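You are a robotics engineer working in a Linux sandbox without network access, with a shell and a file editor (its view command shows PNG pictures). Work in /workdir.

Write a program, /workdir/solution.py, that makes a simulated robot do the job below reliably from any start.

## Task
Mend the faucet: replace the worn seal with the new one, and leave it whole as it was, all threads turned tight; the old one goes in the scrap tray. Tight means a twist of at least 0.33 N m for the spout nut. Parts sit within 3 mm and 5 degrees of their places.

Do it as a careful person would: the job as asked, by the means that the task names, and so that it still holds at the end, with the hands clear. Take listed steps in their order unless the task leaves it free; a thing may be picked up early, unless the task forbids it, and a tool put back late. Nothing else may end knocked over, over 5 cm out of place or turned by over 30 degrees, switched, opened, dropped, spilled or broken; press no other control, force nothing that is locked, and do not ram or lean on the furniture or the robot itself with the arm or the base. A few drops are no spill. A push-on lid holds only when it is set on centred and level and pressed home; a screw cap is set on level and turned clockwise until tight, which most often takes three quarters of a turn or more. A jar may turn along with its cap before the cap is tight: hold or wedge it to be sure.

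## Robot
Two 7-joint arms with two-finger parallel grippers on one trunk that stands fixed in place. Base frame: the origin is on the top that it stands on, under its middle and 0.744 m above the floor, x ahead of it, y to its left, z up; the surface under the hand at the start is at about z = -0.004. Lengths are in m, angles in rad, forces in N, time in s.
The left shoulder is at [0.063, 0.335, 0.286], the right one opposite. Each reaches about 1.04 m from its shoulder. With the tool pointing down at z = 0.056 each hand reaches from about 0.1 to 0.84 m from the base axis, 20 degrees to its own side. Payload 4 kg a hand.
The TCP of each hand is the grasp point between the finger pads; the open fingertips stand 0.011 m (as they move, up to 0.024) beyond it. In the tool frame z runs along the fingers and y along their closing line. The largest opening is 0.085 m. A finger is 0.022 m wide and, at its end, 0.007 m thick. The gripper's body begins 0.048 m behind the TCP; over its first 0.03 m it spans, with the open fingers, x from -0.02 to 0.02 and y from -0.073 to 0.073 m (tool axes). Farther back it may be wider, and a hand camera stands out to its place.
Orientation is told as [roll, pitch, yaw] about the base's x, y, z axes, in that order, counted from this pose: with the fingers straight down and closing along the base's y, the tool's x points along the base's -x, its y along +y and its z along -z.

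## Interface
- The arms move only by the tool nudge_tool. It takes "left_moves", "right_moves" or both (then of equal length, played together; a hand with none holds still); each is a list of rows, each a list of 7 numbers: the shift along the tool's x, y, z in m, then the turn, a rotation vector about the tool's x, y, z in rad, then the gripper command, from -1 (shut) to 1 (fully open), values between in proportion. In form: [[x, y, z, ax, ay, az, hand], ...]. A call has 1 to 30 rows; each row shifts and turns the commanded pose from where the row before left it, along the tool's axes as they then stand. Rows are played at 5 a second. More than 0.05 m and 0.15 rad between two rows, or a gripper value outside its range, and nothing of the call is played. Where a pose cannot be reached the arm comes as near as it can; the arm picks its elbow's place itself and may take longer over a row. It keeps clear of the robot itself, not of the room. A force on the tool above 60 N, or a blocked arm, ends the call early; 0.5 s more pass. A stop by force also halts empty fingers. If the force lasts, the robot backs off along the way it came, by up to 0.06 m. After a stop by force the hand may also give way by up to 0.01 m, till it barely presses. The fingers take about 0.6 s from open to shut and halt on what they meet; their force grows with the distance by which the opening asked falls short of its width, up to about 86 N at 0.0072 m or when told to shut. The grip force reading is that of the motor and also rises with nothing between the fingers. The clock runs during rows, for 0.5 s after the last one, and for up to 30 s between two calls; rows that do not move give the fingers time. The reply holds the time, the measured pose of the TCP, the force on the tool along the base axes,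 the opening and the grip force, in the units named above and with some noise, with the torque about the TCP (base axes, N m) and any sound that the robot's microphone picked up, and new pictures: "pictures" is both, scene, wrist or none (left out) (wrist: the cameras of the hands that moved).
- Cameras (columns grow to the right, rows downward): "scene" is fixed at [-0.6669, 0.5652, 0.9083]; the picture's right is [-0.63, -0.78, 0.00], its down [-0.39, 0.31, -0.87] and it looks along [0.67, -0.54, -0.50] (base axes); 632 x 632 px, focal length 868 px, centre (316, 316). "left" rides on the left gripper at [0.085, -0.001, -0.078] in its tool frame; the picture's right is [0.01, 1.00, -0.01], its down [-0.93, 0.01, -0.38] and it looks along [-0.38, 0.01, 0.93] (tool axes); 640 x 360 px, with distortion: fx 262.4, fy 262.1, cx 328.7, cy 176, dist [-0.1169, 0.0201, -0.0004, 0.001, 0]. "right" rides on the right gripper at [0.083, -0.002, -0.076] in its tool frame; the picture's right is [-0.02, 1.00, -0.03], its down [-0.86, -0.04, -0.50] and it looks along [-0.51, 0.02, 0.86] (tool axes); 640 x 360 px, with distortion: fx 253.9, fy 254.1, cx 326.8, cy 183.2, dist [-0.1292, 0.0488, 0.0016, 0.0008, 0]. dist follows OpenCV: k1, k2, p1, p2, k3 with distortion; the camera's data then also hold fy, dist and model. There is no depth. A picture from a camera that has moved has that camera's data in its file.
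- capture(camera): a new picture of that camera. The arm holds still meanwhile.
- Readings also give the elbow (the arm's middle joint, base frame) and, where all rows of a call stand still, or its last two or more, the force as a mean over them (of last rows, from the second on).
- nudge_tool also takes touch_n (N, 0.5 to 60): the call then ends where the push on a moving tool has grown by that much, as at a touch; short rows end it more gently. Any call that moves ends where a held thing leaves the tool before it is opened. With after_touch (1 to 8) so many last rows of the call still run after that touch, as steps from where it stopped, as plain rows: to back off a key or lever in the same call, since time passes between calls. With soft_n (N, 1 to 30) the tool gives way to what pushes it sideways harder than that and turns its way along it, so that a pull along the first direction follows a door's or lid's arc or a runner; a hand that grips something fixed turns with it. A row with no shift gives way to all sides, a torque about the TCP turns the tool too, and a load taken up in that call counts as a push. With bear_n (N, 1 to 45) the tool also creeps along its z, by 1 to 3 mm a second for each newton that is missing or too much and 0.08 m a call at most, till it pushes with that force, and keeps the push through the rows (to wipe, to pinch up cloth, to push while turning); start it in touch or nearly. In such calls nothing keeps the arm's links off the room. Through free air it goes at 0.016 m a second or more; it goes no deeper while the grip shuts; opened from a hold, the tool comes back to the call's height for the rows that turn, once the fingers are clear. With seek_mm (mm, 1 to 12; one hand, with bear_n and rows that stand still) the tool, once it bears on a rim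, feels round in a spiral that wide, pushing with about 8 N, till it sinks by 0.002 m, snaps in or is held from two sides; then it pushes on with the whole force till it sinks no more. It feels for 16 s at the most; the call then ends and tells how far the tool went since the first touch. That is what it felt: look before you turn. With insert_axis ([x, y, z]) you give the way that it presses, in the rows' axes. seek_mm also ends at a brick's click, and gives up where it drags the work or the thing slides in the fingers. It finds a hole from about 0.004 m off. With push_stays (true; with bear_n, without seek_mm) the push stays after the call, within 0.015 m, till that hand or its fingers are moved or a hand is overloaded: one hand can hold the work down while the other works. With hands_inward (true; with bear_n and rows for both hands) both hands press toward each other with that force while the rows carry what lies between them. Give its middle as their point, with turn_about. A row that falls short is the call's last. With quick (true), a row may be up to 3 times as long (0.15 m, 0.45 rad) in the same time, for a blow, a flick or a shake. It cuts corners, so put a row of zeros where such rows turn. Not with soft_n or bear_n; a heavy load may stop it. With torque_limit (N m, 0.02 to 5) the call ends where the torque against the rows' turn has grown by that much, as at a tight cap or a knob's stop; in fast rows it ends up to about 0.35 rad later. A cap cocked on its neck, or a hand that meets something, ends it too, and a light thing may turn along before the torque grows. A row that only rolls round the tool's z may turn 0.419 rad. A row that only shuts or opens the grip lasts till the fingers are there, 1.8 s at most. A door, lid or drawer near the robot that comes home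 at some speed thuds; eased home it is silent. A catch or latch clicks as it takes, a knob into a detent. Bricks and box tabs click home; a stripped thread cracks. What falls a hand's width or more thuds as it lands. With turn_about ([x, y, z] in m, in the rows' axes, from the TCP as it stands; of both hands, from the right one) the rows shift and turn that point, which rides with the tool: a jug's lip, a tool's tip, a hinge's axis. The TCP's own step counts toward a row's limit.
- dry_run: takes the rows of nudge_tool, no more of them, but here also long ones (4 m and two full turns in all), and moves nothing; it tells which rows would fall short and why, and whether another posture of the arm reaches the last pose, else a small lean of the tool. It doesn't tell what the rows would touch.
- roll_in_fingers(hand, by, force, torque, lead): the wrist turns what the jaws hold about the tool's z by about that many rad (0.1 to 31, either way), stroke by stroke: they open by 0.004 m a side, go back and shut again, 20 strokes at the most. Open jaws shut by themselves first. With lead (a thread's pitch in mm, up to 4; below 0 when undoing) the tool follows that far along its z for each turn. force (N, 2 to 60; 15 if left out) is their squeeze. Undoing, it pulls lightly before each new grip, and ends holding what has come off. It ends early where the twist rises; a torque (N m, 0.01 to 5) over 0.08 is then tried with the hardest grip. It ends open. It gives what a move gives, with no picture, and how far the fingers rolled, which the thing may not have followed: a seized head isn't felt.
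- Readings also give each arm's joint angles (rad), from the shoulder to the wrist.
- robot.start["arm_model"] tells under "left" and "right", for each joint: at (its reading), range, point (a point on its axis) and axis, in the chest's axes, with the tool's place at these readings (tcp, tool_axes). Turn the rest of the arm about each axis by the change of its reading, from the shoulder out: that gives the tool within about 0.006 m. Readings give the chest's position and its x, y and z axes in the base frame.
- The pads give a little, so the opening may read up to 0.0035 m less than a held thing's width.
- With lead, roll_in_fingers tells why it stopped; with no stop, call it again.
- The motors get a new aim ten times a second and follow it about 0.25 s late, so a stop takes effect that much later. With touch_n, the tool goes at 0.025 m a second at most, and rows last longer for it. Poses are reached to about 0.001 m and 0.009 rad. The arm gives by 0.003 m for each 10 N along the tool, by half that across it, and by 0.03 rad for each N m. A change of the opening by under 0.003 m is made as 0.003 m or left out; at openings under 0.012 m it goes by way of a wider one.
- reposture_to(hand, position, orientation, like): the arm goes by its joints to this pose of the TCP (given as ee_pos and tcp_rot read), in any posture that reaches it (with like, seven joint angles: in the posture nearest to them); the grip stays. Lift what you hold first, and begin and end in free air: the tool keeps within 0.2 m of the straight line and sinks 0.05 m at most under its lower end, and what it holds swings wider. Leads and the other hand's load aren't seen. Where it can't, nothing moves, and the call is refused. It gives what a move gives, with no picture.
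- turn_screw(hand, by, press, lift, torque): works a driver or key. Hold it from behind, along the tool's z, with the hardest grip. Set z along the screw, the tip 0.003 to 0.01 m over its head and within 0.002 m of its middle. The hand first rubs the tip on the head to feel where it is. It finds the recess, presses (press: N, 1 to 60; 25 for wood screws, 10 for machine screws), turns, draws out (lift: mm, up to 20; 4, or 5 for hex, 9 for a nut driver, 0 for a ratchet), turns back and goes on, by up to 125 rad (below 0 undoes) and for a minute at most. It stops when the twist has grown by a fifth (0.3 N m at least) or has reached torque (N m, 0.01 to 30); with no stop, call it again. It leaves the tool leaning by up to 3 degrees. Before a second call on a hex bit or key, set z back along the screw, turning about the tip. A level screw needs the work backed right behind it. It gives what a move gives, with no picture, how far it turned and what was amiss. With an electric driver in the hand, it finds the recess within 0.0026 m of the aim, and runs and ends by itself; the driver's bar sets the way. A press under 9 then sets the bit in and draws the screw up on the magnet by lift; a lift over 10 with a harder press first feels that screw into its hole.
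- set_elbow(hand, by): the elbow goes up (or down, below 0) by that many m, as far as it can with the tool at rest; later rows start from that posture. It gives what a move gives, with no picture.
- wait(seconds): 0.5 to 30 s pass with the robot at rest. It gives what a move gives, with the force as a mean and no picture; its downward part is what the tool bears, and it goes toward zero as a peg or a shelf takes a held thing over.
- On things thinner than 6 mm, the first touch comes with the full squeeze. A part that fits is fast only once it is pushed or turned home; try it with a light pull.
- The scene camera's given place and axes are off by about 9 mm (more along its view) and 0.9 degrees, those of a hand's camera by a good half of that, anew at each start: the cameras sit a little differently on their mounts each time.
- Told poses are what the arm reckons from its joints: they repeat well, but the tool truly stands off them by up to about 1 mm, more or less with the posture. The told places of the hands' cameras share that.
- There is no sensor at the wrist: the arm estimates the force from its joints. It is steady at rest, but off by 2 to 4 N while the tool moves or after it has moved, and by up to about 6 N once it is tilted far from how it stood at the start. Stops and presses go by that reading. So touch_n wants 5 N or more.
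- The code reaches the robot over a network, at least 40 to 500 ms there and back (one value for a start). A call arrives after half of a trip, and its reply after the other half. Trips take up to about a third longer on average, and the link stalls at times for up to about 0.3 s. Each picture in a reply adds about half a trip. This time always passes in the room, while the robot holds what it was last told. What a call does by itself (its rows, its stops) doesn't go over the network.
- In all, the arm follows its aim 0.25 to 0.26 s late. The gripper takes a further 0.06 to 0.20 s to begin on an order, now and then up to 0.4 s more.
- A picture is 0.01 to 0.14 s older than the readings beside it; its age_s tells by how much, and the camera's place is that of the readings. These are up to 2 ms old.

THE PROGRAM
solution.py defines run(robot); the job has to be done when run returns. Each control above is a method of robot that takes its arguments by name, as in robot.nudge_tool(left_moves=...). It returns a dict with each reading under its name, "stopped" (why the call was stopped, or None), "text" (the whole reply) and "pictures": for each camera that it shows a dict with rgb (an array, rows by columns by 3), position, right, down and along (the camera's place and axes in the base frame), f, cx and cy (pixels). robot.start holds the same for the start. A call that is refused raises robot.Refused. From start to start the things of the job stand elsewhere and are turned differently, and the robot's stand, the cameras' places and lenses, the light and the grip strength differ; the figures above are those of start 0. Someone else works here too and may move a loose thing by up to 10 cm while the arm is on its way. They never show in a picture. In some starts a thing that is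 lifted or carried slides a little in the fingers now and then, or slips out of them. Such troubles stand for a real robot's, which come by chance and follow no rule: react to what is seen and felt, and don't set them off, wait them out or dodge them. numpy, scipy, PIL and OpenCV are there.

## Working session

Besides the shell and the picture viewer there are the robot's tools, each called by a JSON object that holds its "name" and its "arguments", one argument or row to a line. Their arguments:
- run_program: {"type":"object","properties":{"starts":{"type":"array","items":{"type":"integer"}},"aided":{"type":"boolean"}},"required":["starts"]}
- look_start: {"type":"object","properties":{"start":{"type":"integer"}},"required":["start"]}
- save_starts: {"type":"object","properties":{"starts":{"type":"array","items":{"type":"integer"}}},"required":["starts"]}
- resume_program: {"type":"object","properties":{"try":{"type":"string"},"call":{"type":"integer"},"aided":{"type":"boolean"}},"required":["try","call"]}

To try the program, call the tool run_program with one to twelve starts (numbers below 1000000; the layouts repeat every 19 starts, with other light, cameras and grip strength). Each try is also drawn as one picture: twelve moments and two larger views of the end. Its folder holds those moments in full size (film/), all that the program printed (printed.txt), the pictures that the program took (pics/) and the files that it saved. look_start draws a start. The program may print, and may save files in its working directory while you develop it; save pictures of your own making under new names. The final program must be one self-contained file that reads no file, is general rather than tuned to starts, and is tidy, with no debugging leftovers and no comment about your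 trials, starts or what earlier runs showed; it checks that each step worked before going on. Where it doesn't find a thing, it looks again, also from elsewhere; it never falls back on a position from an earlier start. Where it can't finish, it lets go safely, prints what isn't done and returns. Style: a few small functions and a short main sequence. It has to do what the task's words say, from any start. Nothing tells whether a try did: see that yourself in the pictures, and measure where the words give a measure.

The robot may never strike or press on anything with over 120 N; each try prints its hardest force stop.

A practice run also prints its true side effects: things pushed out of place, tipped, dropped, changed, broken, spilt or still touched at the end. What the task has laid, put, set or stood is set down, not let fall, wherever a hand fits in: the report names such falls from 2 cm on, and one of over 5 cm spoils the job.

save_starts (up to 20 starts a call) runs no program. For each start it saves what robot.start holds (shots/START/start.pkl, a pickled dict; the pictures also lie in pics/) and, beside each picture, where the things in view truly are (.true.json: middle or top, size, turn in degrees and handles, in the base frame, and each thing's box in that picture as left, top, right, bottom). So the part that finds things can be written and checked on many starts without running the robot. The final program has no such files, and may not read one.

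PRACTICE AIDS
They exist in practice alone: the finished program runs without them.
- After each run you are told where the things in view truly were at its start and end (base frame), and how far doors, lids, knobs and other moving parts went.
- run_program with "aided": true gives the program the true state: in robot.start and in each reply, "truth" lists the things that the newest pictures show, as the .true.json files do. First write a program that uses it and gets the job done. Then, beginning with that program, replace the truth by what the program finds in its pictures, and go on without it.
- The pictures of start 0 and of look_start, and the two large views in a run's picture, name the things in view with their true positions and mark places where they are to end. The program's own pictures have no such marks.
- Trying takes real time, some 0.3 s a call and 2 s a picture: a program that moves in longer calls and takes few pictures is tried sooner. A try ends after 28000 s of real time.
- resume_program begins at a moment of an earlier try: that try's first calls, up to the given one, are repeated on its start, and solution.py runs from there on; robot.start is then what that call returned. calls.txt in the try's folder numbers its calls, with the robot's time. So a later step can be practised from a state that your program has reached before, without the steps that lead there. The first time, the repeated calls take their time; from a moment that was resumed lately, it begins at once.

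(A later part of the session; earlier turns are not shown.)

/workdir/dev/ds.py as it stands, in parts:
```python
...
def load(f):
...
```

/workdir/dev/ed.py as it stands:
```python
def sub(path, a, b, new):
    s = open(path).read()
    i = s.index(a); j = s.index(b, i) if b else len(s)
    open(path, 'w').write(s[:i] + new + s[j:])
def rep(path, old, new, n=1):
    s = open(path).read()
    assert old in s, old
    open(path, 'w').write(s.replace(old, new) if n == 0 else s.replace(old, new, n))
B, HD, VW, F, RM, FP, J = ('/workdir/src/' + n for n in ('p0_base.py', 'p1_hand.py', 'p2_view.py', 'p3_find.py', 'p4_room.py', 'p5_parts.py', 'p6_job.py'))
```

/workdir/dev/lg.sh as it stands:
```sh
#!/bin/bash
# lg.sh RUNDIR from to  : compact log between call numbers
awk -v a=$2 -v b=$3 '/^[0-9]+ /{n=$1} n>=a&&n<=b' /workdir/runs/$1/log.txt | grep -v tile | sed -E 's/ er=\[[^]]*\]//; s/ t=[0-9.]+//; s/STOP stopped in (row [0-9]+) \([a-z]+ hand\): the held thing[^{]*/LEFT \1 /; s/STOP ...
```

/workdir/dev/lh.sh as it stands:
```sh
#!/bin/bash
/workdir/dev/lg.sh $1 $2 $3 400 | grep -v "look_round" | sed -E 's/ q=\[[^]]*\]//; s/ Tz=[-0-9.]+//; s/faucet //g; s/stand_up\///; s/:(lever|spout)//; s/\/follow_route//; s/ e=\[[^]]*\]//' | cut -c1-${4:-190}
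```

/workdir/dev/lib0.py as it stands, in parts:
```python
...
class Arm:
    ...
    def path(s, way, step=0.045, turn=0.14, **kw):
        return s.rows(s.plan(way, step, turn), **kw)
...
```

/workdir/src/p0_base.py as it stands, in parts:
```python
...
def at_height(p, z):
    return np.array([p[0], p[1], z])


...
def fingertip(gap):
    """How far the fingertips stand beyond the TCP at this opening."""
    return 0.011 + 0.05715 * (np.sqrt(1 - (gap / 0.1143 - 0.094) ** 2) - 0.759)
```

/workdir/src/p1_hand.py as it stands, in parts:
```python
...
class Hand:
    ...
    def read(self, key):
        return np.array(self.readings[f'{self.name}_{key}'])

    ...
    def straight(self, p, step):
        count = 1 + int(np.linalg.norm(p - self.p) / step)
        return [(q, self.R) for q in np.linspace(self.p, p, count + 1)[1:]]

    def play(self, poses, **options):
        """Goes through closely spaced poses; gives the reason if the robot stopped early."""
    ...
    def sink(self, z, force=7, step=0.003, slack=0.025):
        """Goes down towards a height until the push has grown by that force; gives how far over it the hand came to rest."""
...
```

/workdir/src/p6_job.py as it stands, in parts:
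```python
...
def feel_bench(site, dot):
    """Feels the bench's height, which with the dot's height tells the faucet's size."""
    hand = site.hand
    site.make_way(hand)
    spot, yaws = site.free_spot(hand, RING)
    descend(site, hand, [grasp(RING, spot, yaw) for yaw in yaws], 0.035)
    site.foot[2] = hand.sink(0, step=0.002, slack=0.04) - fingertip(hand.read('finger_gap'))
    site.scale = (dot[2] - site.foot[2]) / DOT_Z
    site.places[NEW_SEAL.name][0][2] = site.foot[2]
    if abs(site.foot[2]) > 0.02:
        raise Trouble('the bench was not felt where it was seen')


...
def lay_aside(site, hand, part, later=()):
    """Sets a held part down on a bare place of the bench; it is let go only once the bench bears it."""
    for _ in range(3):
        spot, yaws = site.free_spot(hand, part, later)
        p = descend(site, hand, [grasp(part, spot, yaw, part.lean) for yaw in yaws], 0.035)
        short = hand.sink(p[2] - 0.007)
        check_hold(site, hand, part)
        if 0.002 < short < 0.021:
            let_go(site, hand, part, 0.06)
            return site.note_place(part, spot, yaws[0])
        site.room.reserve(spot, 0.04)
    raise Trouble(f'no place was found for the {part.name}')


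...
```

{"name": "run_program", "arguments": {
  "starts": [201,209,210,212,213,215,217,218,221,223,224,227],
  "aided": true
}}

```text
start 201: the program ran to its end; ended at 1401 s after 554 calls; force stops 0; side effects: none; picture: runs/042_start201/film.png
truly, at the start (base frame, m): new seal middle [0.063, -0.19, -0.004], turned -7.0 degrees; spout middle [0.381, 0.225, 0.1], turned 72.0 degrees; slip ring middle [0.359, 0.158, 0.12], turned -93.0 degrees; spout nut middle [0.359, 0.158, 0.131], turned -93.0 degrees; trim dome middle [0.359, 0.158, 0.148], turned -93.0 degrees; faucet lever middle [0.391, 0.157, 0.178], turned -93.0 degrees; worn seal middle [0.359, 0.158, 0.058], turned -93.0 degrees; scrap tray top [0.429, -0.049, -0.004], turned -93.0 degrees; leaflet middle [0.584, -0.017, 0.118], turned -93.0 degrees; scrap tray middle [0.429, -0.049, 0.005], turned -93.0 degrees; jar of oregano middle [0.415, -0.337, 0.04], turned -11.0 degrees
truly, at the end (base frame, m): new seal middle [0.359, 0.158, 0.058], turned 140.0 degrees; spout middle [0.383, 0.224, 0.1], turned 70.0 degrees; slip ring middle [0.358, 0.158, 0.12], turned -98.0 degrees; spout nut middle [0.359, 0.158, 0.131], turned 48.0 degrees; trim dome middle [0.359, 0.158, 0.148], turned -94.0 degrees; faucet lever middle [0.391, 0.157, 0.178], turned -92.0 degrees; worn seal middle [0.427, -0.049, 0.001], turned -122.0 degrees; scrap tray top [0.429, -0.049, -0.004], turned -93.0 degrees; jar of oregano middle [0.415, -0.337, 0.04], turned -11.0 degrees
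[70] astray faucet lever: stopped in row 9 (left hand): the held thing left the tool; 
fallen 0.56 180 err [1 0 0] 169
fallen 0.58 180 err [1 -2 0] 169
[324] astray spout nut: stopped in row 4 (right hand): the held thing left the tool;
[485] astray faucet lever: stopped in row 3 (left hand): the held thing left the tool; 
fallen 0.33 0 err [-0 -3 -1] 27
t=1401.0 lever 0/1d dome 0 nut 0 ring 1 spout 2/-2d seal 0

start 209: the program ran to its end; ended at 1190 s after 483 calls; force stops 0; side effects: none; picture: runs/042_start209/film.png
truly, at the start (base frame, m): new seal middle [0.112, -0.19, 0.001], turned 76.0 degrees; spout middle [0.378, 0.083, 0.109], turned 85.0 degrees; slip ring middle [0.371, 0.01, 0.13], turned -80.0 degrees; spout nut middle [0.371, 0.01, 0.142], turned -80.0 degrees; trim dome middle [0.371, 0.01, 0.159], turned -80.0 degrees; faucet lever middle [0.404, 0.015, 0.191], turned -80.0 degrees; worn seal middle [0.371, 0.01, 0.065], turned -80.0 degrees; scrap tray top [0.465, -0.177, -0.001], turned -86.0 degrees
truly, at the end (base frame, m): new seal middle [0.371, 0.01, 0.065], turned 167.0 degrees; spout middle [0.378, 0.083, 0.109], turned 83.0 degrees; slip ring middle [0.37, 0.009, 0.13], turned -80.0 degrees; spout nut middle [0.371, 0.01, 0.142], turned -11.0 degrees; trim dome middle [0.371, 0.01, 0.159], turned -80.0 degrees; faucet lever middle [0.404, 0.016, 0.191], turned -80.0 degrees; worn seal middle [0.469, -0.178, 0.004], turned -65.0 degrees; scrap tray top [0.465, -0.177, -0.001], turned -86.0 degrees; book winter cooking middle [0.632, -0.457, 0.096], turned -100.0 degrees; white diamond tile middle [0.368, 0.465, 0.002], turned -70.0 degrees
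[268] astray spout nut: the spout nut is not in the fingers
[290] astray spout nut: stopped in row 19 (right hand): the held thing left the tool
t=1189.5 lever 1/0d dome 0 nut 0 ring 1 spout 0/-2d seal 0

start 210: the program ran to its end; ended at 1062 s after 416 calls; force stops 0; side effects: none; picture: runs/042_start210/film.png
truly, at the start (base frame, m): new seal middle [0.441, 0.056, 0.001], turned -137.0 degrees; spout middle [0.374, 0.148, 0.102], turned 33.0 degrees; slip ring middle [0.316, 0.11, 0.124], turned -131.0 degrees; spout nut middle [0.315, 0.11, 0.136], turned -57.0 degrees; trim dome middle [0.315, 0.11, 0.151], turned -132.0 degrees; faucet lever middle [0.339, 0.088, 0.181], turned -132.0 degrees; worn seal middle [0.315, 0.11, 0.062], turned -132.0 degrees; scrap tray top [0.241, -0.111, 0.0], turned -146.0 degrees; leaflet middle [0.49, -0.11, 0.135], turned -131.0 degrees; scrap tray middle [0.241, -0.111, 0.009], turned -146.0 degrees
truly, at the end (base frame, m): new seal middle [0.098, 0.121, 0.001], turned 43.0 degrees; spout middle [0.412, 0.526, 0.024], turned 80.0 degrees; slip ring middle [0.009, 0.12, 0.0], turned 108.0 degrees; spout nut middle [0.25, 0.28, 0.003], turned -16.0 degrees; trim dome middle [0.189, 0.0, 0.005], turned -52.0 degrees; faucet lever middle [0.562, 0.235, 0.006], turned -20.0 degrees; worn seal middle [0.315, 0.11, 0.071], turned -127.0 degrees; scrap tray top [0.241, -0.111, 0.0], turned -146.0 degrees
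[204] astray worn seal: the worn seal is not in the fingers
[222] astray worn seal: the worn seal is not in the fingers
[240] astray worn seal: the worn seal is not in the fingers
[258] astray worn seal: the worn seal is not in the fingers
[276] astray worn seal: the worn seal is not in the fingers
[294] astray worn seal: the worn seal is not in the fingers
[312] astray worn seal: the worn seal is not in the fingers
[330] astray worn seal: the worn seal is not in the fingers
[348] astray worn seal: the worn seal is not in the fingers
[366] astray worn seal: the worn seal is not in the fingers
[384] astray worn seal: the worn seal is not in the fingers
[402] astray worn seal: the worn seal is not in the fingers
The faucet is not mended: the worn seal has gone astray. Parts that are off it: faucet lever, trim dome, new seal, spout nut, slip ring, spout.
t=1061.5 lever 319/-68d dome 222 nut 225 ring 331 spout 388/47d seal 226

start 212: the program ran to its end; ended at 1136 s after 431 calls; force stops 0; side effects: none; picture: runs/042_start212/film.png
truly, at the start (base frame, m): new seal middle [0.174, -0.251, -0.002], turned 78.0 degrees; spout middle [0.379, 0.225, 0.103], turned 61.0 degrees; slip ring middle [0.344, 0.163, 0.123], turned -104.0 degrees; spout nut middle [0.344, 0.163, 0.134], turned -104.0 degrees; trim dome middle [0.344, 0.163, 0.151], turned -104.0 degrees; faucet lever middle [0.376, 0.155, 0.182], turned -104.0 degrees; worn seal middle [0.344, 0.163, 0.06], turned -104.0 degrees; scrap tray top [0.32, -0.035, -0.003], turned -11.0 degrees; leaflet middle [0.555, 0.008, 0.13], turned -96.0 degrees; scrap tray middle [0.32, -0.035, 0.006], turned -11.0 degrees
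truly, at the end (base frame, m): new seal middle [0.344, 0.164, 0.06], turned -111.0 degrees; spout middle [0.379, 0.225, 0.102], turned 60.0 degrees; slip ring middle [0.344, 0.162, 0.123], turned -103.0 degrees; spout nut middle [0.344, 0.163, 0.134], turned -14.0 degrees; trim dome middle [0.344, 0.163, 0.151], turned -105.0 degrees; faucet lever middle [0.376, 0.156, 0.182], turned -103.0 degrees; worn seal middle [0.319, -0.034, 0.002], turned 135.0 degrees; scrap tray top [0.32, -0.035, -0.003], turned -11.0 degrees
t=1136.1 lever 1/1d dome 0 nut 0 ring 1 spout 1/-1d seal 1

start 213: the program ran to its end; ended at 1603 s after 596 calls; force stops 0; side effects: none; picture: runs/042_start213/film.png
truly, at the start (base frame, m): spout middle [0.294, -0.101, 0.097], turned 66.0 degrees; slip ring middle [0.266, -0.163, 0.117], turned -99.0 degrees; spout nut middle [0.266, -0.163, 0.128], turned -99.0 degrees; trim dome middle [0.266, -0.163, 0.144], turned -99.0 degrees; faucet lever middle [0.297, -0.168, 0.174], turned -99.0 degrees; worn seal middle [0.266, -0.163, 0.057], turned -99.0 degrees; scrap tray top [0.264, -0.306, -0.004], turned 88.0 degrees; leaflet middle [0.521, -0.244, 0.118], turned -105.0 degrees; scrap tray middle [0.264, -0.306, 0.004], turned 88.0 degrees; jar of oregano middle [0.579, 0.088, 0.04], turned 76.0 degrees
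truly, at the end (base frame, m): new seal middle [0.265, -0.163, 0.057], turned -149.0 degrees; spout middle [0.293, -0.101, 0.097], turned 65.0 degrees; slip ring middle [0.265, -0.164, 0.117], turned -152.0 degrees; spout nut middle [0.266, -0.163, 0.128], turned 62.0 degrees; trim dome middle [0.266, -0.163, 0.144], turned -94.0 degrees; faucet lever middle [0.297, -0.168, 0.174], turned -98.0 degrees; worn seal middle [0.507, 0.093, -0.003], turned 124.0 degrees; scrap tray top [0.264, -0.307, -0.004], turned 88.0 degrees
[214] astray worn seal: stopped in row 14 (right hand): the held thing left the tool
[232] astray worn seal: the worn seal was not found
[324] astray slip ring: the slip ring was not found
[342] astray slip ring: the slip ring was not found
[361] astray slip ring: the slip ring was not found
t=1602.8 lever 0/1d dome 0 nut 0 ring 1 spout 1/-1d seal 1

start 215: the program ran to its end; ended at 1082 s after 443 calls; force stops 0; side effects: none; picture: runs/042_start215/film.png
truly, at the start (base frame, m): new seal middle [0.2, -0.573, -0.003], turned -34.0 degrees; spout middle [0.323, -0.047, 0.104], turned 67.0 degrees; slip ring middle [0.294, -0.115, 0.127], turned -98.0 degrees; spout nut middle [0.294, -0.115, 0.14], turned -43.0 degrees; trim dome middle [0.294, -0.115, 0.156], turned -98.0 degrees; faucet lever middle [0.327, -0.12, 0.188], turned -98.0 degrees; worn seal middle [0.294, -0.115, 0.062], turned -98.0 degrees; scrap tray top [0.156, -0.144, -0.004], turned -105.0 degrees; leaflet middle [0.527, -0.218, 0.129], turned -90.0 degrees; cream cleanser middle [0.272, -0.312, 0.1], turned -154.0 degrees; joist hanger middle [0.576, 0.211, 0.042], turned 156.0 degrees
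truly, at the end (base frame, m): new seal middle [0.294, -0.115, 0.062], turned 46.0 degrees; spout middle [0.322, -0.048, 0.106], turned 67.0 degrees; slip ring middle [0.294, -0.116, 0.127], turned -103.0 degrees; spout nut middle [0.294, -0.115, 0.138], turned 8.0 degrees; trim dome middle [0.294, -0.115, 0.156], turned -87.0 degrees; faucet lever middle [0.327, -0.121, 0.188], turned -100.0 degrees; worn seal middle [0.154, -0.146, 0.001], turned -152.0 degrees; scrap tray top [0.156, -0.144, -0.004], turned -105.0 degrees; cream cleanser middle [0.272, -0.312, 0.1], turned -154.0 degrees
t=1082.1 lever 1/-2d dome 0 nut 2 ring 1 spout 2/0d seal 0

start 217: the program ran to its end; ended at 1003 s after 444 calls; force stops 0; side effects: none; picture: runs/042_start217/film.png
truly, at the start (base frame, m): new seal middle [0.284, -0.299, -0.003], turned -140.0 degrees; spout middle [0.343, 0.127, 0.103], turned 89.0 degrees; slip ring middle [0.341, 0.055, 0.125], turned -76.0 degrees; spout nut middle [0.341, 0.054, 0.136], turned 128.0 degrees; trim dome middle [0.341, 0.054, 0.153], turned -76.0 degrees; faucet lever middle [0.373, 0.062, 0.184], turned -76.0 degrees; worn seal middle [0.341, 0.055, 0.061], turned -76.0 degrees; scrap tray top [0.474, -0.117, -0.004], turned -82.0 degrees; leaflet middle [0.635, -0.023, 0.12], turned -78.0 degrees; scrap tray middle [0.474, -0.117, 0.005], turned -82.0 degrees
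truly, at the end (base frame, m): new seal middle [0.341, 0.054, 0.061], turned -176.0 degrees; spout middle [0.344, 0.126, 0.103], turned 88.0 degrees; slip ring middle [0.341, 0.054, 0.124], turned -84.0 degrees; spout nut middle [0.341, 0.054, 0.135], turned 143.0 degrees; trim dome middle [0.341, 0.054, 0.153], turned -75.0 degrees; faucet lever middle [0.373, 0.062, 0.184], turned -77.0 degrees; worn seal middle [0.476, -0.118, 0.001], turned 161.0 degrees; scrap tray top [0.475, -0.117, -0.004], turned -81.0 degrees
t=1003.1 lever 0/-1d dome 0 nut 1 ring 1 spout 1/-1d seal 1

start 218: the program ran to its end; ended at 1310 s after 545 calls; force stops 0; side effects: none; picture: runs/042_start218/film.png
truly, at the start (base frame, m): new seal middle [0.073, -0.154, 0.003], turned 67.0 degrees; spout middle [0.295, 0.218, 0.106], turned 74.0 degrees; slip ring middle [0.275, 0.15, 0.127], turned -91.0 degrees; spout nut middle [0.275, 0.15, 0.139], turned 76.0 degrees; trim dome middle [0.275, 0.15, 0.155], turned -91.0 degrees; faucet lever middle [0.307, 0.149, 0.185], turned -91.0 degrees; worn seal middle [0.275, 0.15, 0.065], turned -91.0 degrees; scrap tray top [0.297, 0.021, 0.002], turned -2.0 degrees; book winter cooking middle [0.491, -0.314, 0.098], turned -4.0 degrees; leaflet middle [0.533, 0.074, 0.134], turned -90.0 degrees; scrap tray middle [0.297, 0.021, 0.011], turned -2.0 degrees
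truly, at the end (base frame, m): new seal middle [0.274, 0.15, 0.065], turned -132.0 degrees; spout middle [0.295, 0.217, 0.107], turned 73.0 degrees; slip ring middle [0.274, 0.149, 0.127], turned -90.0 degrees; spout nut middle [0.275, 0.15, 0.138], turned -99.0 degrees; trim dome middle [0.275, 0.15, 0.155], turned -92.0 degrees; faucet lever middle [0.307, 0.147, 0.185], turned -94.0 degrees; worn seal middle [0.297, 0.028, 0.007], turned -22.0 degrees; scrap tray top [0.297, 0.021, 0.002], turned -2.0 degrees; laundry detergent middle [0.514, 0.46, 0.141], turned -68.0 degrees; book winter cooking middle [0.491, -0.314, 0.098], turned -4.0 degrees; can of peach halves middle [0.238, 0.465, 0.053], turned 11.0 degrees
[444] astray faucet lever: the lever sits askew
[477] astray faucet lever: the lever sits askew
[510] astray faucet lever: the lever sits askew
t=1309.6 lever 2/-3d dome 0 nut 1 ring 1 spout 1/-1d seal 1

start 221: the program ran to its end; ended at 1054 s after 448 calls; force stops 0; side effects: none; picture: runs/042_start221/film.png
truly, at the start (base frame, m): new seal middle [0.232, -0.209, -0.003], turned -138.0 degrees; spout middle [0.282, 0.29, 0.098], turned 89.0 degrees; slip ring middle [0.28, 0.221, 0.118], turned -76.0 degrees; spout nut middle [0.28, 0.221, 0.128], turned -76.0 degrees; trim dome middle [0.28, 0.221, 0.145], turned -76.0 degrees; faucet lever middle [0.31, 0.228, 0.175], turned -76.0 degrees; worn seal middle [0.28, 0.221, 0.057], turned -76.0 degrees; scrap tray top [0.418, 0.056, -0.004], turned -85.0 degrees; leaflet middle [0.613, 0.068, 0.133], turned -74.0 degrees; scrap tray middle [0.418, 0.056, 0.005], turned -85.0 degrees
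truly, at the end (base frame, m): new seal middle [0.28, 0.221, 0.057], turned 174.0 degrees; spout middle [0.281, 0.289, 0.098], turned 89.0 degrees; slip ring middle [0.28, 0.22, 0.118], turned -66.0 degrees; spout nut middle [0.28, 0.221, 0.128], turned 122.0 degrees; trim dome middle [0.28, 0.221, 0.145], turned -77.0 degrees; faucet lever middle [0.31, 0.229, 0.175], turned -75.0 degrees; worn seal middle [0.418, 0.056, 0.001], turned 160.0 degrees; scrap tray top [0.418, 0.056, -0.004], turned -85.0 degrees; box of fig bars middle [0.38, 0.495, 0.087], turned 51.0 degrees
[246] astray slip ring: the slip ring was not found
t=1054.4 lever 1/1d dome 0 nut 0 ring 1 spout 1/0d seal 0

start 223: the program ran to its end; ended at 1138 s after 445 calls; force stops 0; side effects: none; picture: runs/042_start223/film.png
truly, at the start (base frame, m): new seal middle [0.34, -0.105, 0.002], turned 166.0 degrees; spout middle [0.311, 0.21, 0.111], turned 70.0 degrees; slip ring middle [0.285, 0.14, 0.132], turned -95.0 degrees; spout nut middle [0.285, 0.14, 0.144], turned -95.0 degrees; trim dome middle [0.285, 0.14, 0.162], turned -95.0 degrees; faucet lever middle [0.318, 0.137, 0.193], turned -95.0 degrees; worn seal middle [0.285, 0.14, 0.067], turned -95.0 degrees; scrap tray top [0.12, 0.103, 0.001], turned -17.0 degrees; leaflet middle [0.535, -0.113, 0.122], turned -91.0 degrees; cream cleanser middle [0.31, -0.358, 0.105], turned -160.0 degrees
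truly, at the end (base frame, m): new seal middle [0.285, 0.14, 0.067], turned -27.0 degrees; spout middle [0.311, 0.21, 0.111], turned 69.0 degrees; slip ring middle [0.284, 0.14, 0.132], turned -97.0 degrees; spout nut middle [0.285, 0.14, 0.144], turned 1.0 degrees; trim dome middle [0.285, 0.14, 0.162], turned -51.0 degrees; faucet lever middle [0.318, 0.136, 0.193], turned -96.0 degrees; worn seal middle [0.117, 0.107, 0.006], turned -121.0 degrees; scrap tray top [0.12, 0.103, 0.001], turned -17.0 degrees; cream cleanser middle [0.31, -0.358, 0.105], turned -160.0 degrees; tall mug middle [0.517, 0.387, 0.067], turned 172.0 degrees
[379] astray trim dome: the trim dome is not in the fingers
t=1138.3 lever 1/-1d dome 0 nut 0 ring 1 spout 0/-1d seal 0

start 224: the program ran to its end; ended at 1092 s after 469 calls; force stops 0; side effects: none; picture: runs/042_start224/film.png
truly, at the start (base frame, m): new seal middle [0.185, -0.253, 0.002], turned 132.0 degrees; spout middle [0.325, -0.075, 0.11], turned 75.0 degrees; slip ring middle [0.307, -0.147, 0.131], turned -90.0 degrees; spout nut middle [0.307, -0.147, 0.143], turned -90.0 degrees; trim dome middle [0.307, -0.147, 0.161], turned -90.0 degrees; faucet lever middle [0.34, -0.147, 0.192], turned -90.0 degrees; worn seal middle [0.307, -0.147, 0.066], turned -90.0 degrees; scrap tray top [0.375, -0.365, 0.001], turned -82.0 degrees; can of peach halves middle [0.353, -0.576, 0.052], turned -53.0 degrees; scrap tray middle [0.375, -0.365, 0.009], turned -82.0 degrees; leaflet middle [0.579, -0.256, 0.12], turned -92.0 degrees
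truly, at the end (base frame, m): new seal middle [0.306, -0.146, 0.066], turned -77.0 degrees; spout middle [0.327, -0.076, 0.11], turned 73.0 degrees; slip ring middle [0.306, -0.148, 0.131], turned -95.0 degrees; spout nut middle [0.307, -0.147, 0.143], turned 139.0 degrees; trim dome middle [0.307, -0.147, 0.161], turned -82.0 degrees; faucet lever middle [0.34, -0.147, 0.192], turned -90.0 degrees; worn seal middle [0.373, -0.365, 0.006], turned 137.0 degrees; scrap tray top [0.375, -0.365, 0.001], turned -82.0 degrees; can of peach halves middle [0.353, -0.576, 0.052], turned -53.0 degrees
[99] astray new seal: stopped in row 27 (left hand): the held thing left the tool;
t=1092.0 lever 0/0d dome 0 nut 0 ring 1 spout 2/-2d seal 1

start 227: the program ran to its end; ended at 766 s after 261 calls; force stops 0; side effects: none; picture: runs/042_start227/film.png
truly, at the start (base frame, m): new seal middle [0.187, 0.139, -0.003], turned -95.0 degrees; spout middle [0.309, 0.07, 0.097], turned 60.0 degrees; slip ring middle [0.275, 0.01, 0.119], turned -105.0 degrees; spout nut middle [0.275, 0.01, 0.13], turned -142.0 degrees; trim dome middle [0.275, 0.01, 0.145], turned -105.0 degrees; faucet lever middle [0.305, 0.002, 0.175], turned -105.0 degrees; worn seal middle [0.275, 0.009, 0.057], turned -105.0 degrees; scrap tray top [0.226, -0.131, -0.004], turned 74.0 degrees; leaflet middle [0.447, -0.148, 0.118], turned -102.0 degrees; scrap tray middle [0.226, -0.131, 0.005], turned 74.0 degrees
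truly, at the end (base frame, m): new seal middle [0.275, 0.009, 0.057], turned -148.0 degrees; spout middle [0.314, 0.067, 0.097], turned 56.0 degrees; slip ring middle [0.56, 0.15, -0.004], turned -40.0 degrees; spout nut middle [0.42, 0.26, -0.001], turned -88.0 degrees; trim dome middle [0.081, -0.12, 0.0], turned 45.0 degrees; faucet lever middle [0.478, 0.181, 0.002], turned -31.0 degrees; worn seal middle [0.223, -0.128, 0.001], turned 62.0 degrees; scrap tray top [0.226, -0.131, -0.004], turned 74.0 degrees; book winter cooking middle [0.225, -0.497, 0.092], turned -171.0 degrees; cream cleanser middle [0.493, -0.554, 0.1], turned -128.0 degrees
The faucet is not mended: the spout does not go down. Parts that are off it: faucet lever, trim dome, spout nut, slip ring, worn seal.
t=765.7 lever 303/74d dome 275 nut 317 ring 341 spout 6/-4d seal 0
```

```bash
cd /workdir; dev/lh.sh 042_start210 190 222 175 | grep -v "recover\|straddle/jaws\|straddle/line\|tamp/jaws\|tamp/line" | sed 's/pull_off\///; s/:worn//'; dev/lh.sh 042_start227 243 256 190
```

```text
190 over_faucet/travel r p=[308.3 109.1 242.6] a=[10 -39 0] F=[1 -2 -1] g=62.0/61.9 ff=0.1
192 tamp/sink r p=[309 108.5 95.9] a=[10 -39 0] F=[1 -2 -1] g=42.8/42.7 ff=0.1
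193 tamp/sink r p=[308.7 109.1 90.6] a=[10 -39 0] F=[0 -2 1] g=42.8/42.7 ff=0 TOUCH
197 straddle/sink r p=[308.6 108 80.0] a=[10 -39 0] F=[1 -2 -2] g=62.0/61.5 ff=0
198 jaws r p=[309.4 107.4 80.2] a=[10 -39 0] F=[2 -4 -1] g=48.5/45.8 ff=13.9 * worn seal [316 110 62] yaw -131 tilt 0 in r [6.1 1.4 18.5]
199 jaws r p=[308.9 108.2 80.0] a=[10 -39 0] F=[2 -2 -2] g=56.0/55.5 ff=0 * worn seal [315 110 62] yaw -131 tilt 0 in r [6.4 0.6 18.0]
200 cradle/jaws r p=[309.1 107.8 80.2] a=[10 -39 0] F=[3 -3 -0] g=49.3/49.2 ff=1.9 * worn seal [315 110 62] yaw -129 tilt 0 in r [6.6 1.1 18.0]
201 lift_off/line r p=[308.9 108.5 104.1] a=[10 -39 0] F=[2 -2 -1] g=48.8/49.2 ff=0.1 * worn seal [315 110 62] yaw -128 tilt 0 in r [21.6 0.2 36.7]
202 lift_off/line r p=[308.9 108.5 214.5] a=[10 -39 0] F=[1 -2 -2] g=48.8/49.2 ff=0
203 lift_off/line r p=[308.7 108.5 214.0] a=[10 -39 0] F=[1 -2 -2] g=49.3/49.2 ff=0
204 lift_off/grip/jaws r p=[308.8 108.6 214.0] a=[10 -39 0] F=[1 -2 -2] g=42.0/41.5 ff=0
 ASTRAY worn seal the worn seal is not in the fingers
208 over_faucet/travel r p=[308.6 109 242.4] a=[10 -39 -0] F=[1 -1 -1] g=70.0/69.5 ff=0.1
210 tamp/sink r p=[309.1 107.9 96.4] a=[10 -39 -0] F=[2 -2 -1] g=42.8/42.7 ff=0
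211 tamp/sink r p=[309 108.3 90.4] a=[10 -39 -0] F=[-0 -2 0] g=43.2/42.7 ff=0.5 TOUCH
215 straddle/sink r p=[309 108.1 79.4] a=[10 -39 -0] F=[2 -2 -0] g=62.0/61.5 ff=0
216 jaws r p=[309.3 107.2 80.2] a=[10 -39 -0] F=[2 -4 0] g=47.3/45.8 ff=17.9 * worn seal [315 110 62] yaw -126 tilt 0 in r [6.8 1.8 18.0]
217 jaws r p=[308.9 108 79.7] a=[10 -39 -0] F=[2 -2 -1] g=54.0/54.3 ff=0 * worn seal [315 110 62] yaw -127 tilt 0 in r [6.3 1 17.7]
218 cradle/jaws r p=[309.2 107.6 79.8] a=[10 -39 -0] F=[2 -3 -0] g=48.5/48.1 ff=1.7 * worn seal [315 110 62] yaw -126 tilt 0 in r [6.5 1.4 17.7]
219 lift_off/line r p=[308.8 107.6 103.6] a=[10 -39 -0] F=[2 -5 -3] g=48.0/48.1 ff=1.4 * worn seal [315 110 75] yaw -127 tilt 9 in r [13 1.4 26.3]
220 lift_off/line r p=[308.4 108.9 214.5] a=[10 -39 -0] F=[2 -2 -2] g=48.0/48.1 ff=0.1 * worn seal [315 110 75] yaw -127 tilt 10
221 lift_off/line r p=[308.4 108.8 214.0] a=[10 -39 -0] F=[2 -2 -1] g=48.0/48.1 ff=0.1
222 lift_off/grip/jaws r p=[308.4 108.8 214.0] a=[10 -39 -0] F=[2 -2 -2] g=42.0/41.5 ff=0
 ASTRAY worn seal the worn seal is not in the fingers


243 fit_spout/over_faucet/travel l p=[308.3 68.2 371.2] a=[61 0 -0] F=[-1 0 -2] g=17.5/0 ff=41 * spout [304 62 350] yaw 61 tilt 4 in l [7.4 0.8 21.2]
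244 fit_spout/over_faucet/travel l p=[307.5 68.7 263.6] a=[61 0 -0] F=[-2 -0 -1] g=17.5/0 ff=40.6 * spout [304 62 243] yaw 61 tilt 4 in l [7.5 -0.1 20.6]
245 fit_spout/aim_spout/look pic 28
 ring top [-3.6 -6.6 268.6] moved [-3.6 -6.6 -1.0] 0.53 true [-3.8 -6.1 271.1] 4
 ring bot [-5.1 -9 219.0] moved [-1.5 -2.4 0.0] 0.37 true [-5.5 -9.3 218.8] 4
246 fit_spout/aim_spout/travel l p=[312.1 74.2 241.7] a=[61 -3 -0] F=[-2 -2 -1] g=17.5/0 ff=40.6 * spout [309 69 220] yaw 61 tilt 1 in l [7 0.3 21.4]
247 fit_spout/aim_spout/look pic 29
 ring top [0.9 -0.6 242.5] moved [0.9 -0.6 1.0] 0.53 true [0.8 0.1 244.5] 1
 ring bot [0.9 -0.6 192.9] moved [0 0 0.0] 0.48 true [0.3 -0.7 192.1] 1
248 fit_spout/aim_spout/travel l p=[311.7 75.2 236.8] a=[61 -3 -0] F=[-2 -2 -0] g=17.5/0 ff=40.9 * spout [308 70 216] yaw 61 tilt 1 in l [7.2 0.8 20.5]
249 fit_spout/aim_spout/look pic 30
 ring top [0.6 0.3 236.8] moved [0.6 0.3 0.0] 0.54 true [-0.2 1.1 240.5] 1
 ring bot [0.3 0.6 187.2] moved [-0.3 0.3 0.0] 0.48 true [-0.7 0.3 188.1] 1
250 fit_spout/aim_spout/travel l p=[311.5 74.2 227.5] a=[61 -3 -0] F=[0 -0 0] g=17.5/0 ff=40.7 * spout [308 69 206] yaw 61 tilt 1 in l [7.2 0.6 21.2]
251 fit_spout/sink l p=[312 74.6 184.1] a=[61 -2 -0] F=[-0 2 -1] g=17.5/0 ff=40.9 * spout [308 69 163] yaw 61 tilt 1 in l [7.6 0.8 20.8]
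252 fit_spout/look pic 31
 ring top [0.6 -0.3 184.5] moved [0.6 -0.3 1.0] 0.66 true [-0.2 0.1 187.5] 1
253 fit_spout/sink l p=[312.2 74.6 179.1] a=[61 -2 0] F=[-0 2 -1] g=17.5/0 ff=40.6 TOUCH * spout [309 69 158] yaw 61 tilt 1 in l [7.2 0 20.8]
254 fit_spout/sink l p=[312.2 74.7 179.0] a=[61 -2 -0] F=[-1 2 -2] g=17.5/0 ff=40.5 TOUCH
255 fit_spout/sink l p=[312.1 75.2 171.9] a=[61 -2 0] F=[0 1 -3] g=17.5/0 ff=41.1 TOUCH * spout [308 70 151] yaw 61 tilt 1 in l [7.3 1.1 20.6]
256 give_up/jaws l p=[312 73.8 172.0] a=[61 -2 0] F=[-1 -1 -2] g=29.7/29.5 ff=0.1 * new seal [275 9 57] yaw -148 tilt 0 * spout [314 67 97] yaw 56 tilt 2
```

```bash
cd /workdir && python3 - <<'E'
import sys; sys.path.insert(0,'dev')
from ed import *
rep(HD, '''        for _ in range(3):
            stop = self.play(self.straight(at_height(self.p, z), step), touch_n=force)''', '''        for extra in 0, 1, 3, 5, 7:  # the arm's own friction can pass for a touch
            stop = self.play(self.straight(at_height(self.p, z), step), touch_n=force + extra)''')
rep(J, "    site.foot[2] = hand.sink(0, step=0.002, slack=0.04) - fingertip(hand.read('finger_gap'))",
"    site.foot[2] = min(hand.sink(0, force, 0.002, 0.04) for force in (7, 9)) - fingertip(hand.read('finger_gap'))")
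E
cat > dev/t27.py <<'E'
import pickle,sys,glob,numpy as np
from scipy.spatial.transform import Rotation as Ro
for f in sorted(sum((glob.glob(f'/workdir/runs/{p}*/calls.pkl') for p in sys.argv[1:]), [])):
    D=pickle.load(open(f,'rb')); o=[]; s=None; ax=np.array(D['T0']['trim dome']['centre'])
    prev=None
    for c in D['calls']:
        for t in c['reply'].get('truth') or []:
            if t['name']=='worn seal': s=t
        h=c['hand']; R=c['reply']; tag=c['tag']
        if not(tag.startswith('pull_off') and tag.endswith('worn')): continue
        p=np.array(R[h+'_ee_pos']); y=Ro.from_euler('xyz',R[h+'_tcp_rot']).as_matrix()[:,1]; g=R[h+'_finger_gap']*1e3; ff=R[h+'_finger_force']; F=np.array(R[h+'_force'])
        if 'straddle/sink' in tag: p0=p; F0=F; k=0; row=''
        if tag.startswith('pull_off/jaws') and 'sink' in prev: pp=p; pin=g; row='off%4.1f pin dy%4.1f F%3.0f g/s %.1f ff%2.0f'%((p0-ax)@y*1e3,(p-p0)@y*1e3,(F-F0)@y,g/D['state']['scale'],ff)
        if 'cradle' in tag: cr=' cr%4.1f ff%4.1f'%(g-pin,ff)
        if 'lift_off/line' in tag:
            k+=1
            if k==1: row+=cr+' | y%4.1f g%4.1f ff%4.1f lag%3.0f'%((p-pp)@y*1e3,g-pin,ff,(p[2]-s['centre'][2])*1e3-18)
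            if k==2: row+=' | y%4.1f lag%3.0f'%((p-pp)@y*1e3,(p[2]-s['centre'][2])*1e3-18); print(f.split('/')[3][9:],row)
        prev=tag
E
python3 dev/t27.py 042 041_start20
```

```text
200 off 1.3 pin dy-0.7 F -3 g/s 51.2 ff21 cr 0.6 ff 1.1 | y 0.1 g 0.6 ff 0.7 lag  1 | y 0.5 lag 75
200 off 1.1 pin dy-0.7 F  1 g/s 51.2 ff21 cr 0.6 ff 0.8 | y 0.5 g 0.6 ff 0.7 lag -0 | y 1.5 lag  1
201 off 0.7 pin dy-0.1 F -0 g/s 50.9 ff17 cr 0.8 ff 0.6 | y-0.4 g 0.8 ff 0.5 lag -1 | y-0.2 lag -1
203 off 0.0 pin dy-0.3 F  0 g/s 50.8 ff30 cr 0.8 ff 0.5 | y-0.4 g 0.8 ff 0.3 lag  1 | y 0.7 lag  0
204 off-0.6 pin dy 0.1 F  0 g/s 51.2 ff33 cr 0.7 ff 1.5 | y 0.2 g 0.7 ff 0.5 lag -0 | y 0.5 lag  1
206 off-1.2 pin dy 0.6 F  3 g/s 51.0 ff26 cr 1.0 ff 1.9 | y-0.2 g 0.7 ff 1.5 lag -1 | y-1.1 lag -0
207 off-0.5 pin dy 1.2 F  3 g/s 49.9 ff17 cr 1.2 ff 1.7 | y-0.5 g 1.2 ff 1.3 lag  1 | y-0.6 lag  1
201 off 0.1 pin dy 0.0 F -0 g/s 51.0 ff17 cr 0.8 ff 0.6 | y-0.0 g 0.8 ff 0.9 lag  1 | y 0.9 lag  2
209 off-0.9 pin dy 0.9 F  2 g/s 51.2 ff35 cr 0.8 ff 2.3 | y-0.2 g 0.8 ff 2.0 lag -0 | y-0.6 lag  0
210 off-1.1 pin dy-0.7 F -3 g/s 50.9 ff14 cr 0.8 ff 1.9 | y 1.3 g 0.3 ff 0.1 lag 24 | y 1.7 lag134
210 off-0.6 pin dy-0.9 F -2 g/s 49.6 ff18 cr 1.2 ff 1.7 | y 0.4 g 0.7 ff 1.4 lag 11 | y 1.6 lag122
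210 off-0.8 pin dy-1.0 F -2 g/s 49.6 ff18 cr 1.2 ff 2.0 | y 2.0 g 0.7 ff 0.0 lag 17 | y 1.3 lag127
210 off-0.5 pin dy-1.2 F -2 g/s 49.6 ff19 cr 1.2 ff 1.4 | y 0.7 g 1.2 ff 2.0 lag  6 | y 1.7 lag119
210 off-0.4 pin dy-1.3 F -2 g/s 49.6 ff18 cr 1.2 ff 1.5 | y 2.1 g 0.7 ff 0.0 lag 17 | y 0.8 lag128
210 off-0.5 pin dy-1.2 F -2 g/s 49.6 ff19 cr 1.2 ff 1.4 | y 0.7 g 0.7 ff 0.1 lag 14 | y 1.3 lag126
210 off-0.5 pin dy-0.7 F -3 g/s 49.6 ff19 cr 1.2 ff 1.9 | y 1.4 g 0.7 ff 0.2 lag 15 | y 1.0 lag126
210 off-0.4 pin dy-1.3 F -2 g/s 49.6 ff19 cr 1.2 ff 2.4 | y 0.4 g 1.2 ff 1.4 lag  6 | y 1.2 lag119
210 off-0.3 pin dy-1.4 F -3 g/s 49.6 ff18 cr 1.2 ff 2.1 | y 0.3 g 0.7 ff 1.2 lag 12 | y 2.2 lag123
210 off-0.1 pin dy-1.6 F -3 g/s 49.6 ff18 cr 1.2 ff 1.4 | y 1.2 g 0.7 ff 0.1 lag 18 | y 1.1 lag128
210 off-0.2 pin dy-1.4 F -3 g/s 49.6 ff19 cr 0.7 ff 1.2 | y 0.5 g 1.2 ff 1.2 lag  7 | y 2.0 lag121
210 off 0.2 pin dy-1.6 F -2 g/s 49.6 ff20 cr 1.2 ff 2.2 | y 1.4 g 0.7 ff 0.0 lag 15 | y 1.6 lag126
212 off-0.2 pin dy 0.3 F -1 g/s 51.1 ff36 cr 0.9 ff 0.6 | y 0.0 g 0.9 ff 0.8 lag -0 | y-0.0 lag -0
213 off 0.2 pin dy-0.5 F  1 g/s 50.7 ff20 cr 0.6 ff 0.9 | y 0.5 g 0.6 ff 0.8 lag -0 | y 0.4 lag -0
215 off-0.6 pin dy 0.2 F -0 g/s 51.0 ff32 cr 0.8 ff 1.0 | y 0.3 g 0.8 ff 0.9 lag -0 | y 0.5 lag  0
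217 off-0.9 pin dy 0.4 F -1 g/s 50.1 ff18 cr 0.8 ff 1.6 | y-0.4 g 0.8 ff 0.9 lag  1 | y-0.2 lag  1
218 off-0.2 pin dy-0.1 F -0 g/s 50.5 ff18 cr 1.1 ff 0.7 | y-0.1 g 1.1 ff 0.8 lag  0 | y 0.8 lag -0
221 off 0.1 pin dy-0.1 F -1 g/s 51.2 ff17 cr 0.8 ff 0.8 | y-0.5 g 0.8 ff 0.2 lag  0 | y-0.4 lag  1
223 off 0.3 pin dy-0.3 F -1 g/s 51.1 ff22 cr 1.0 ff 0.7 | y-0.1 g 1.0 ff 0.8 lag -0 | y 1.0 lag  0
224 off-0.4 pin dy-0.1 F -0 g/s 50.5 ff18 cr 0.9 ff 1.0 | y-0.1 g 0.9 ff 0.6 lag -0 | y-0.7 lag -1
227 off-1.7 pin dy 1.5 F  4 g/s 50.1 ff20 cr 1.0 ff 1.9 | y-0.8 g 1.0 ff 2.3 lag  1 | y-1.5 lag  2
```

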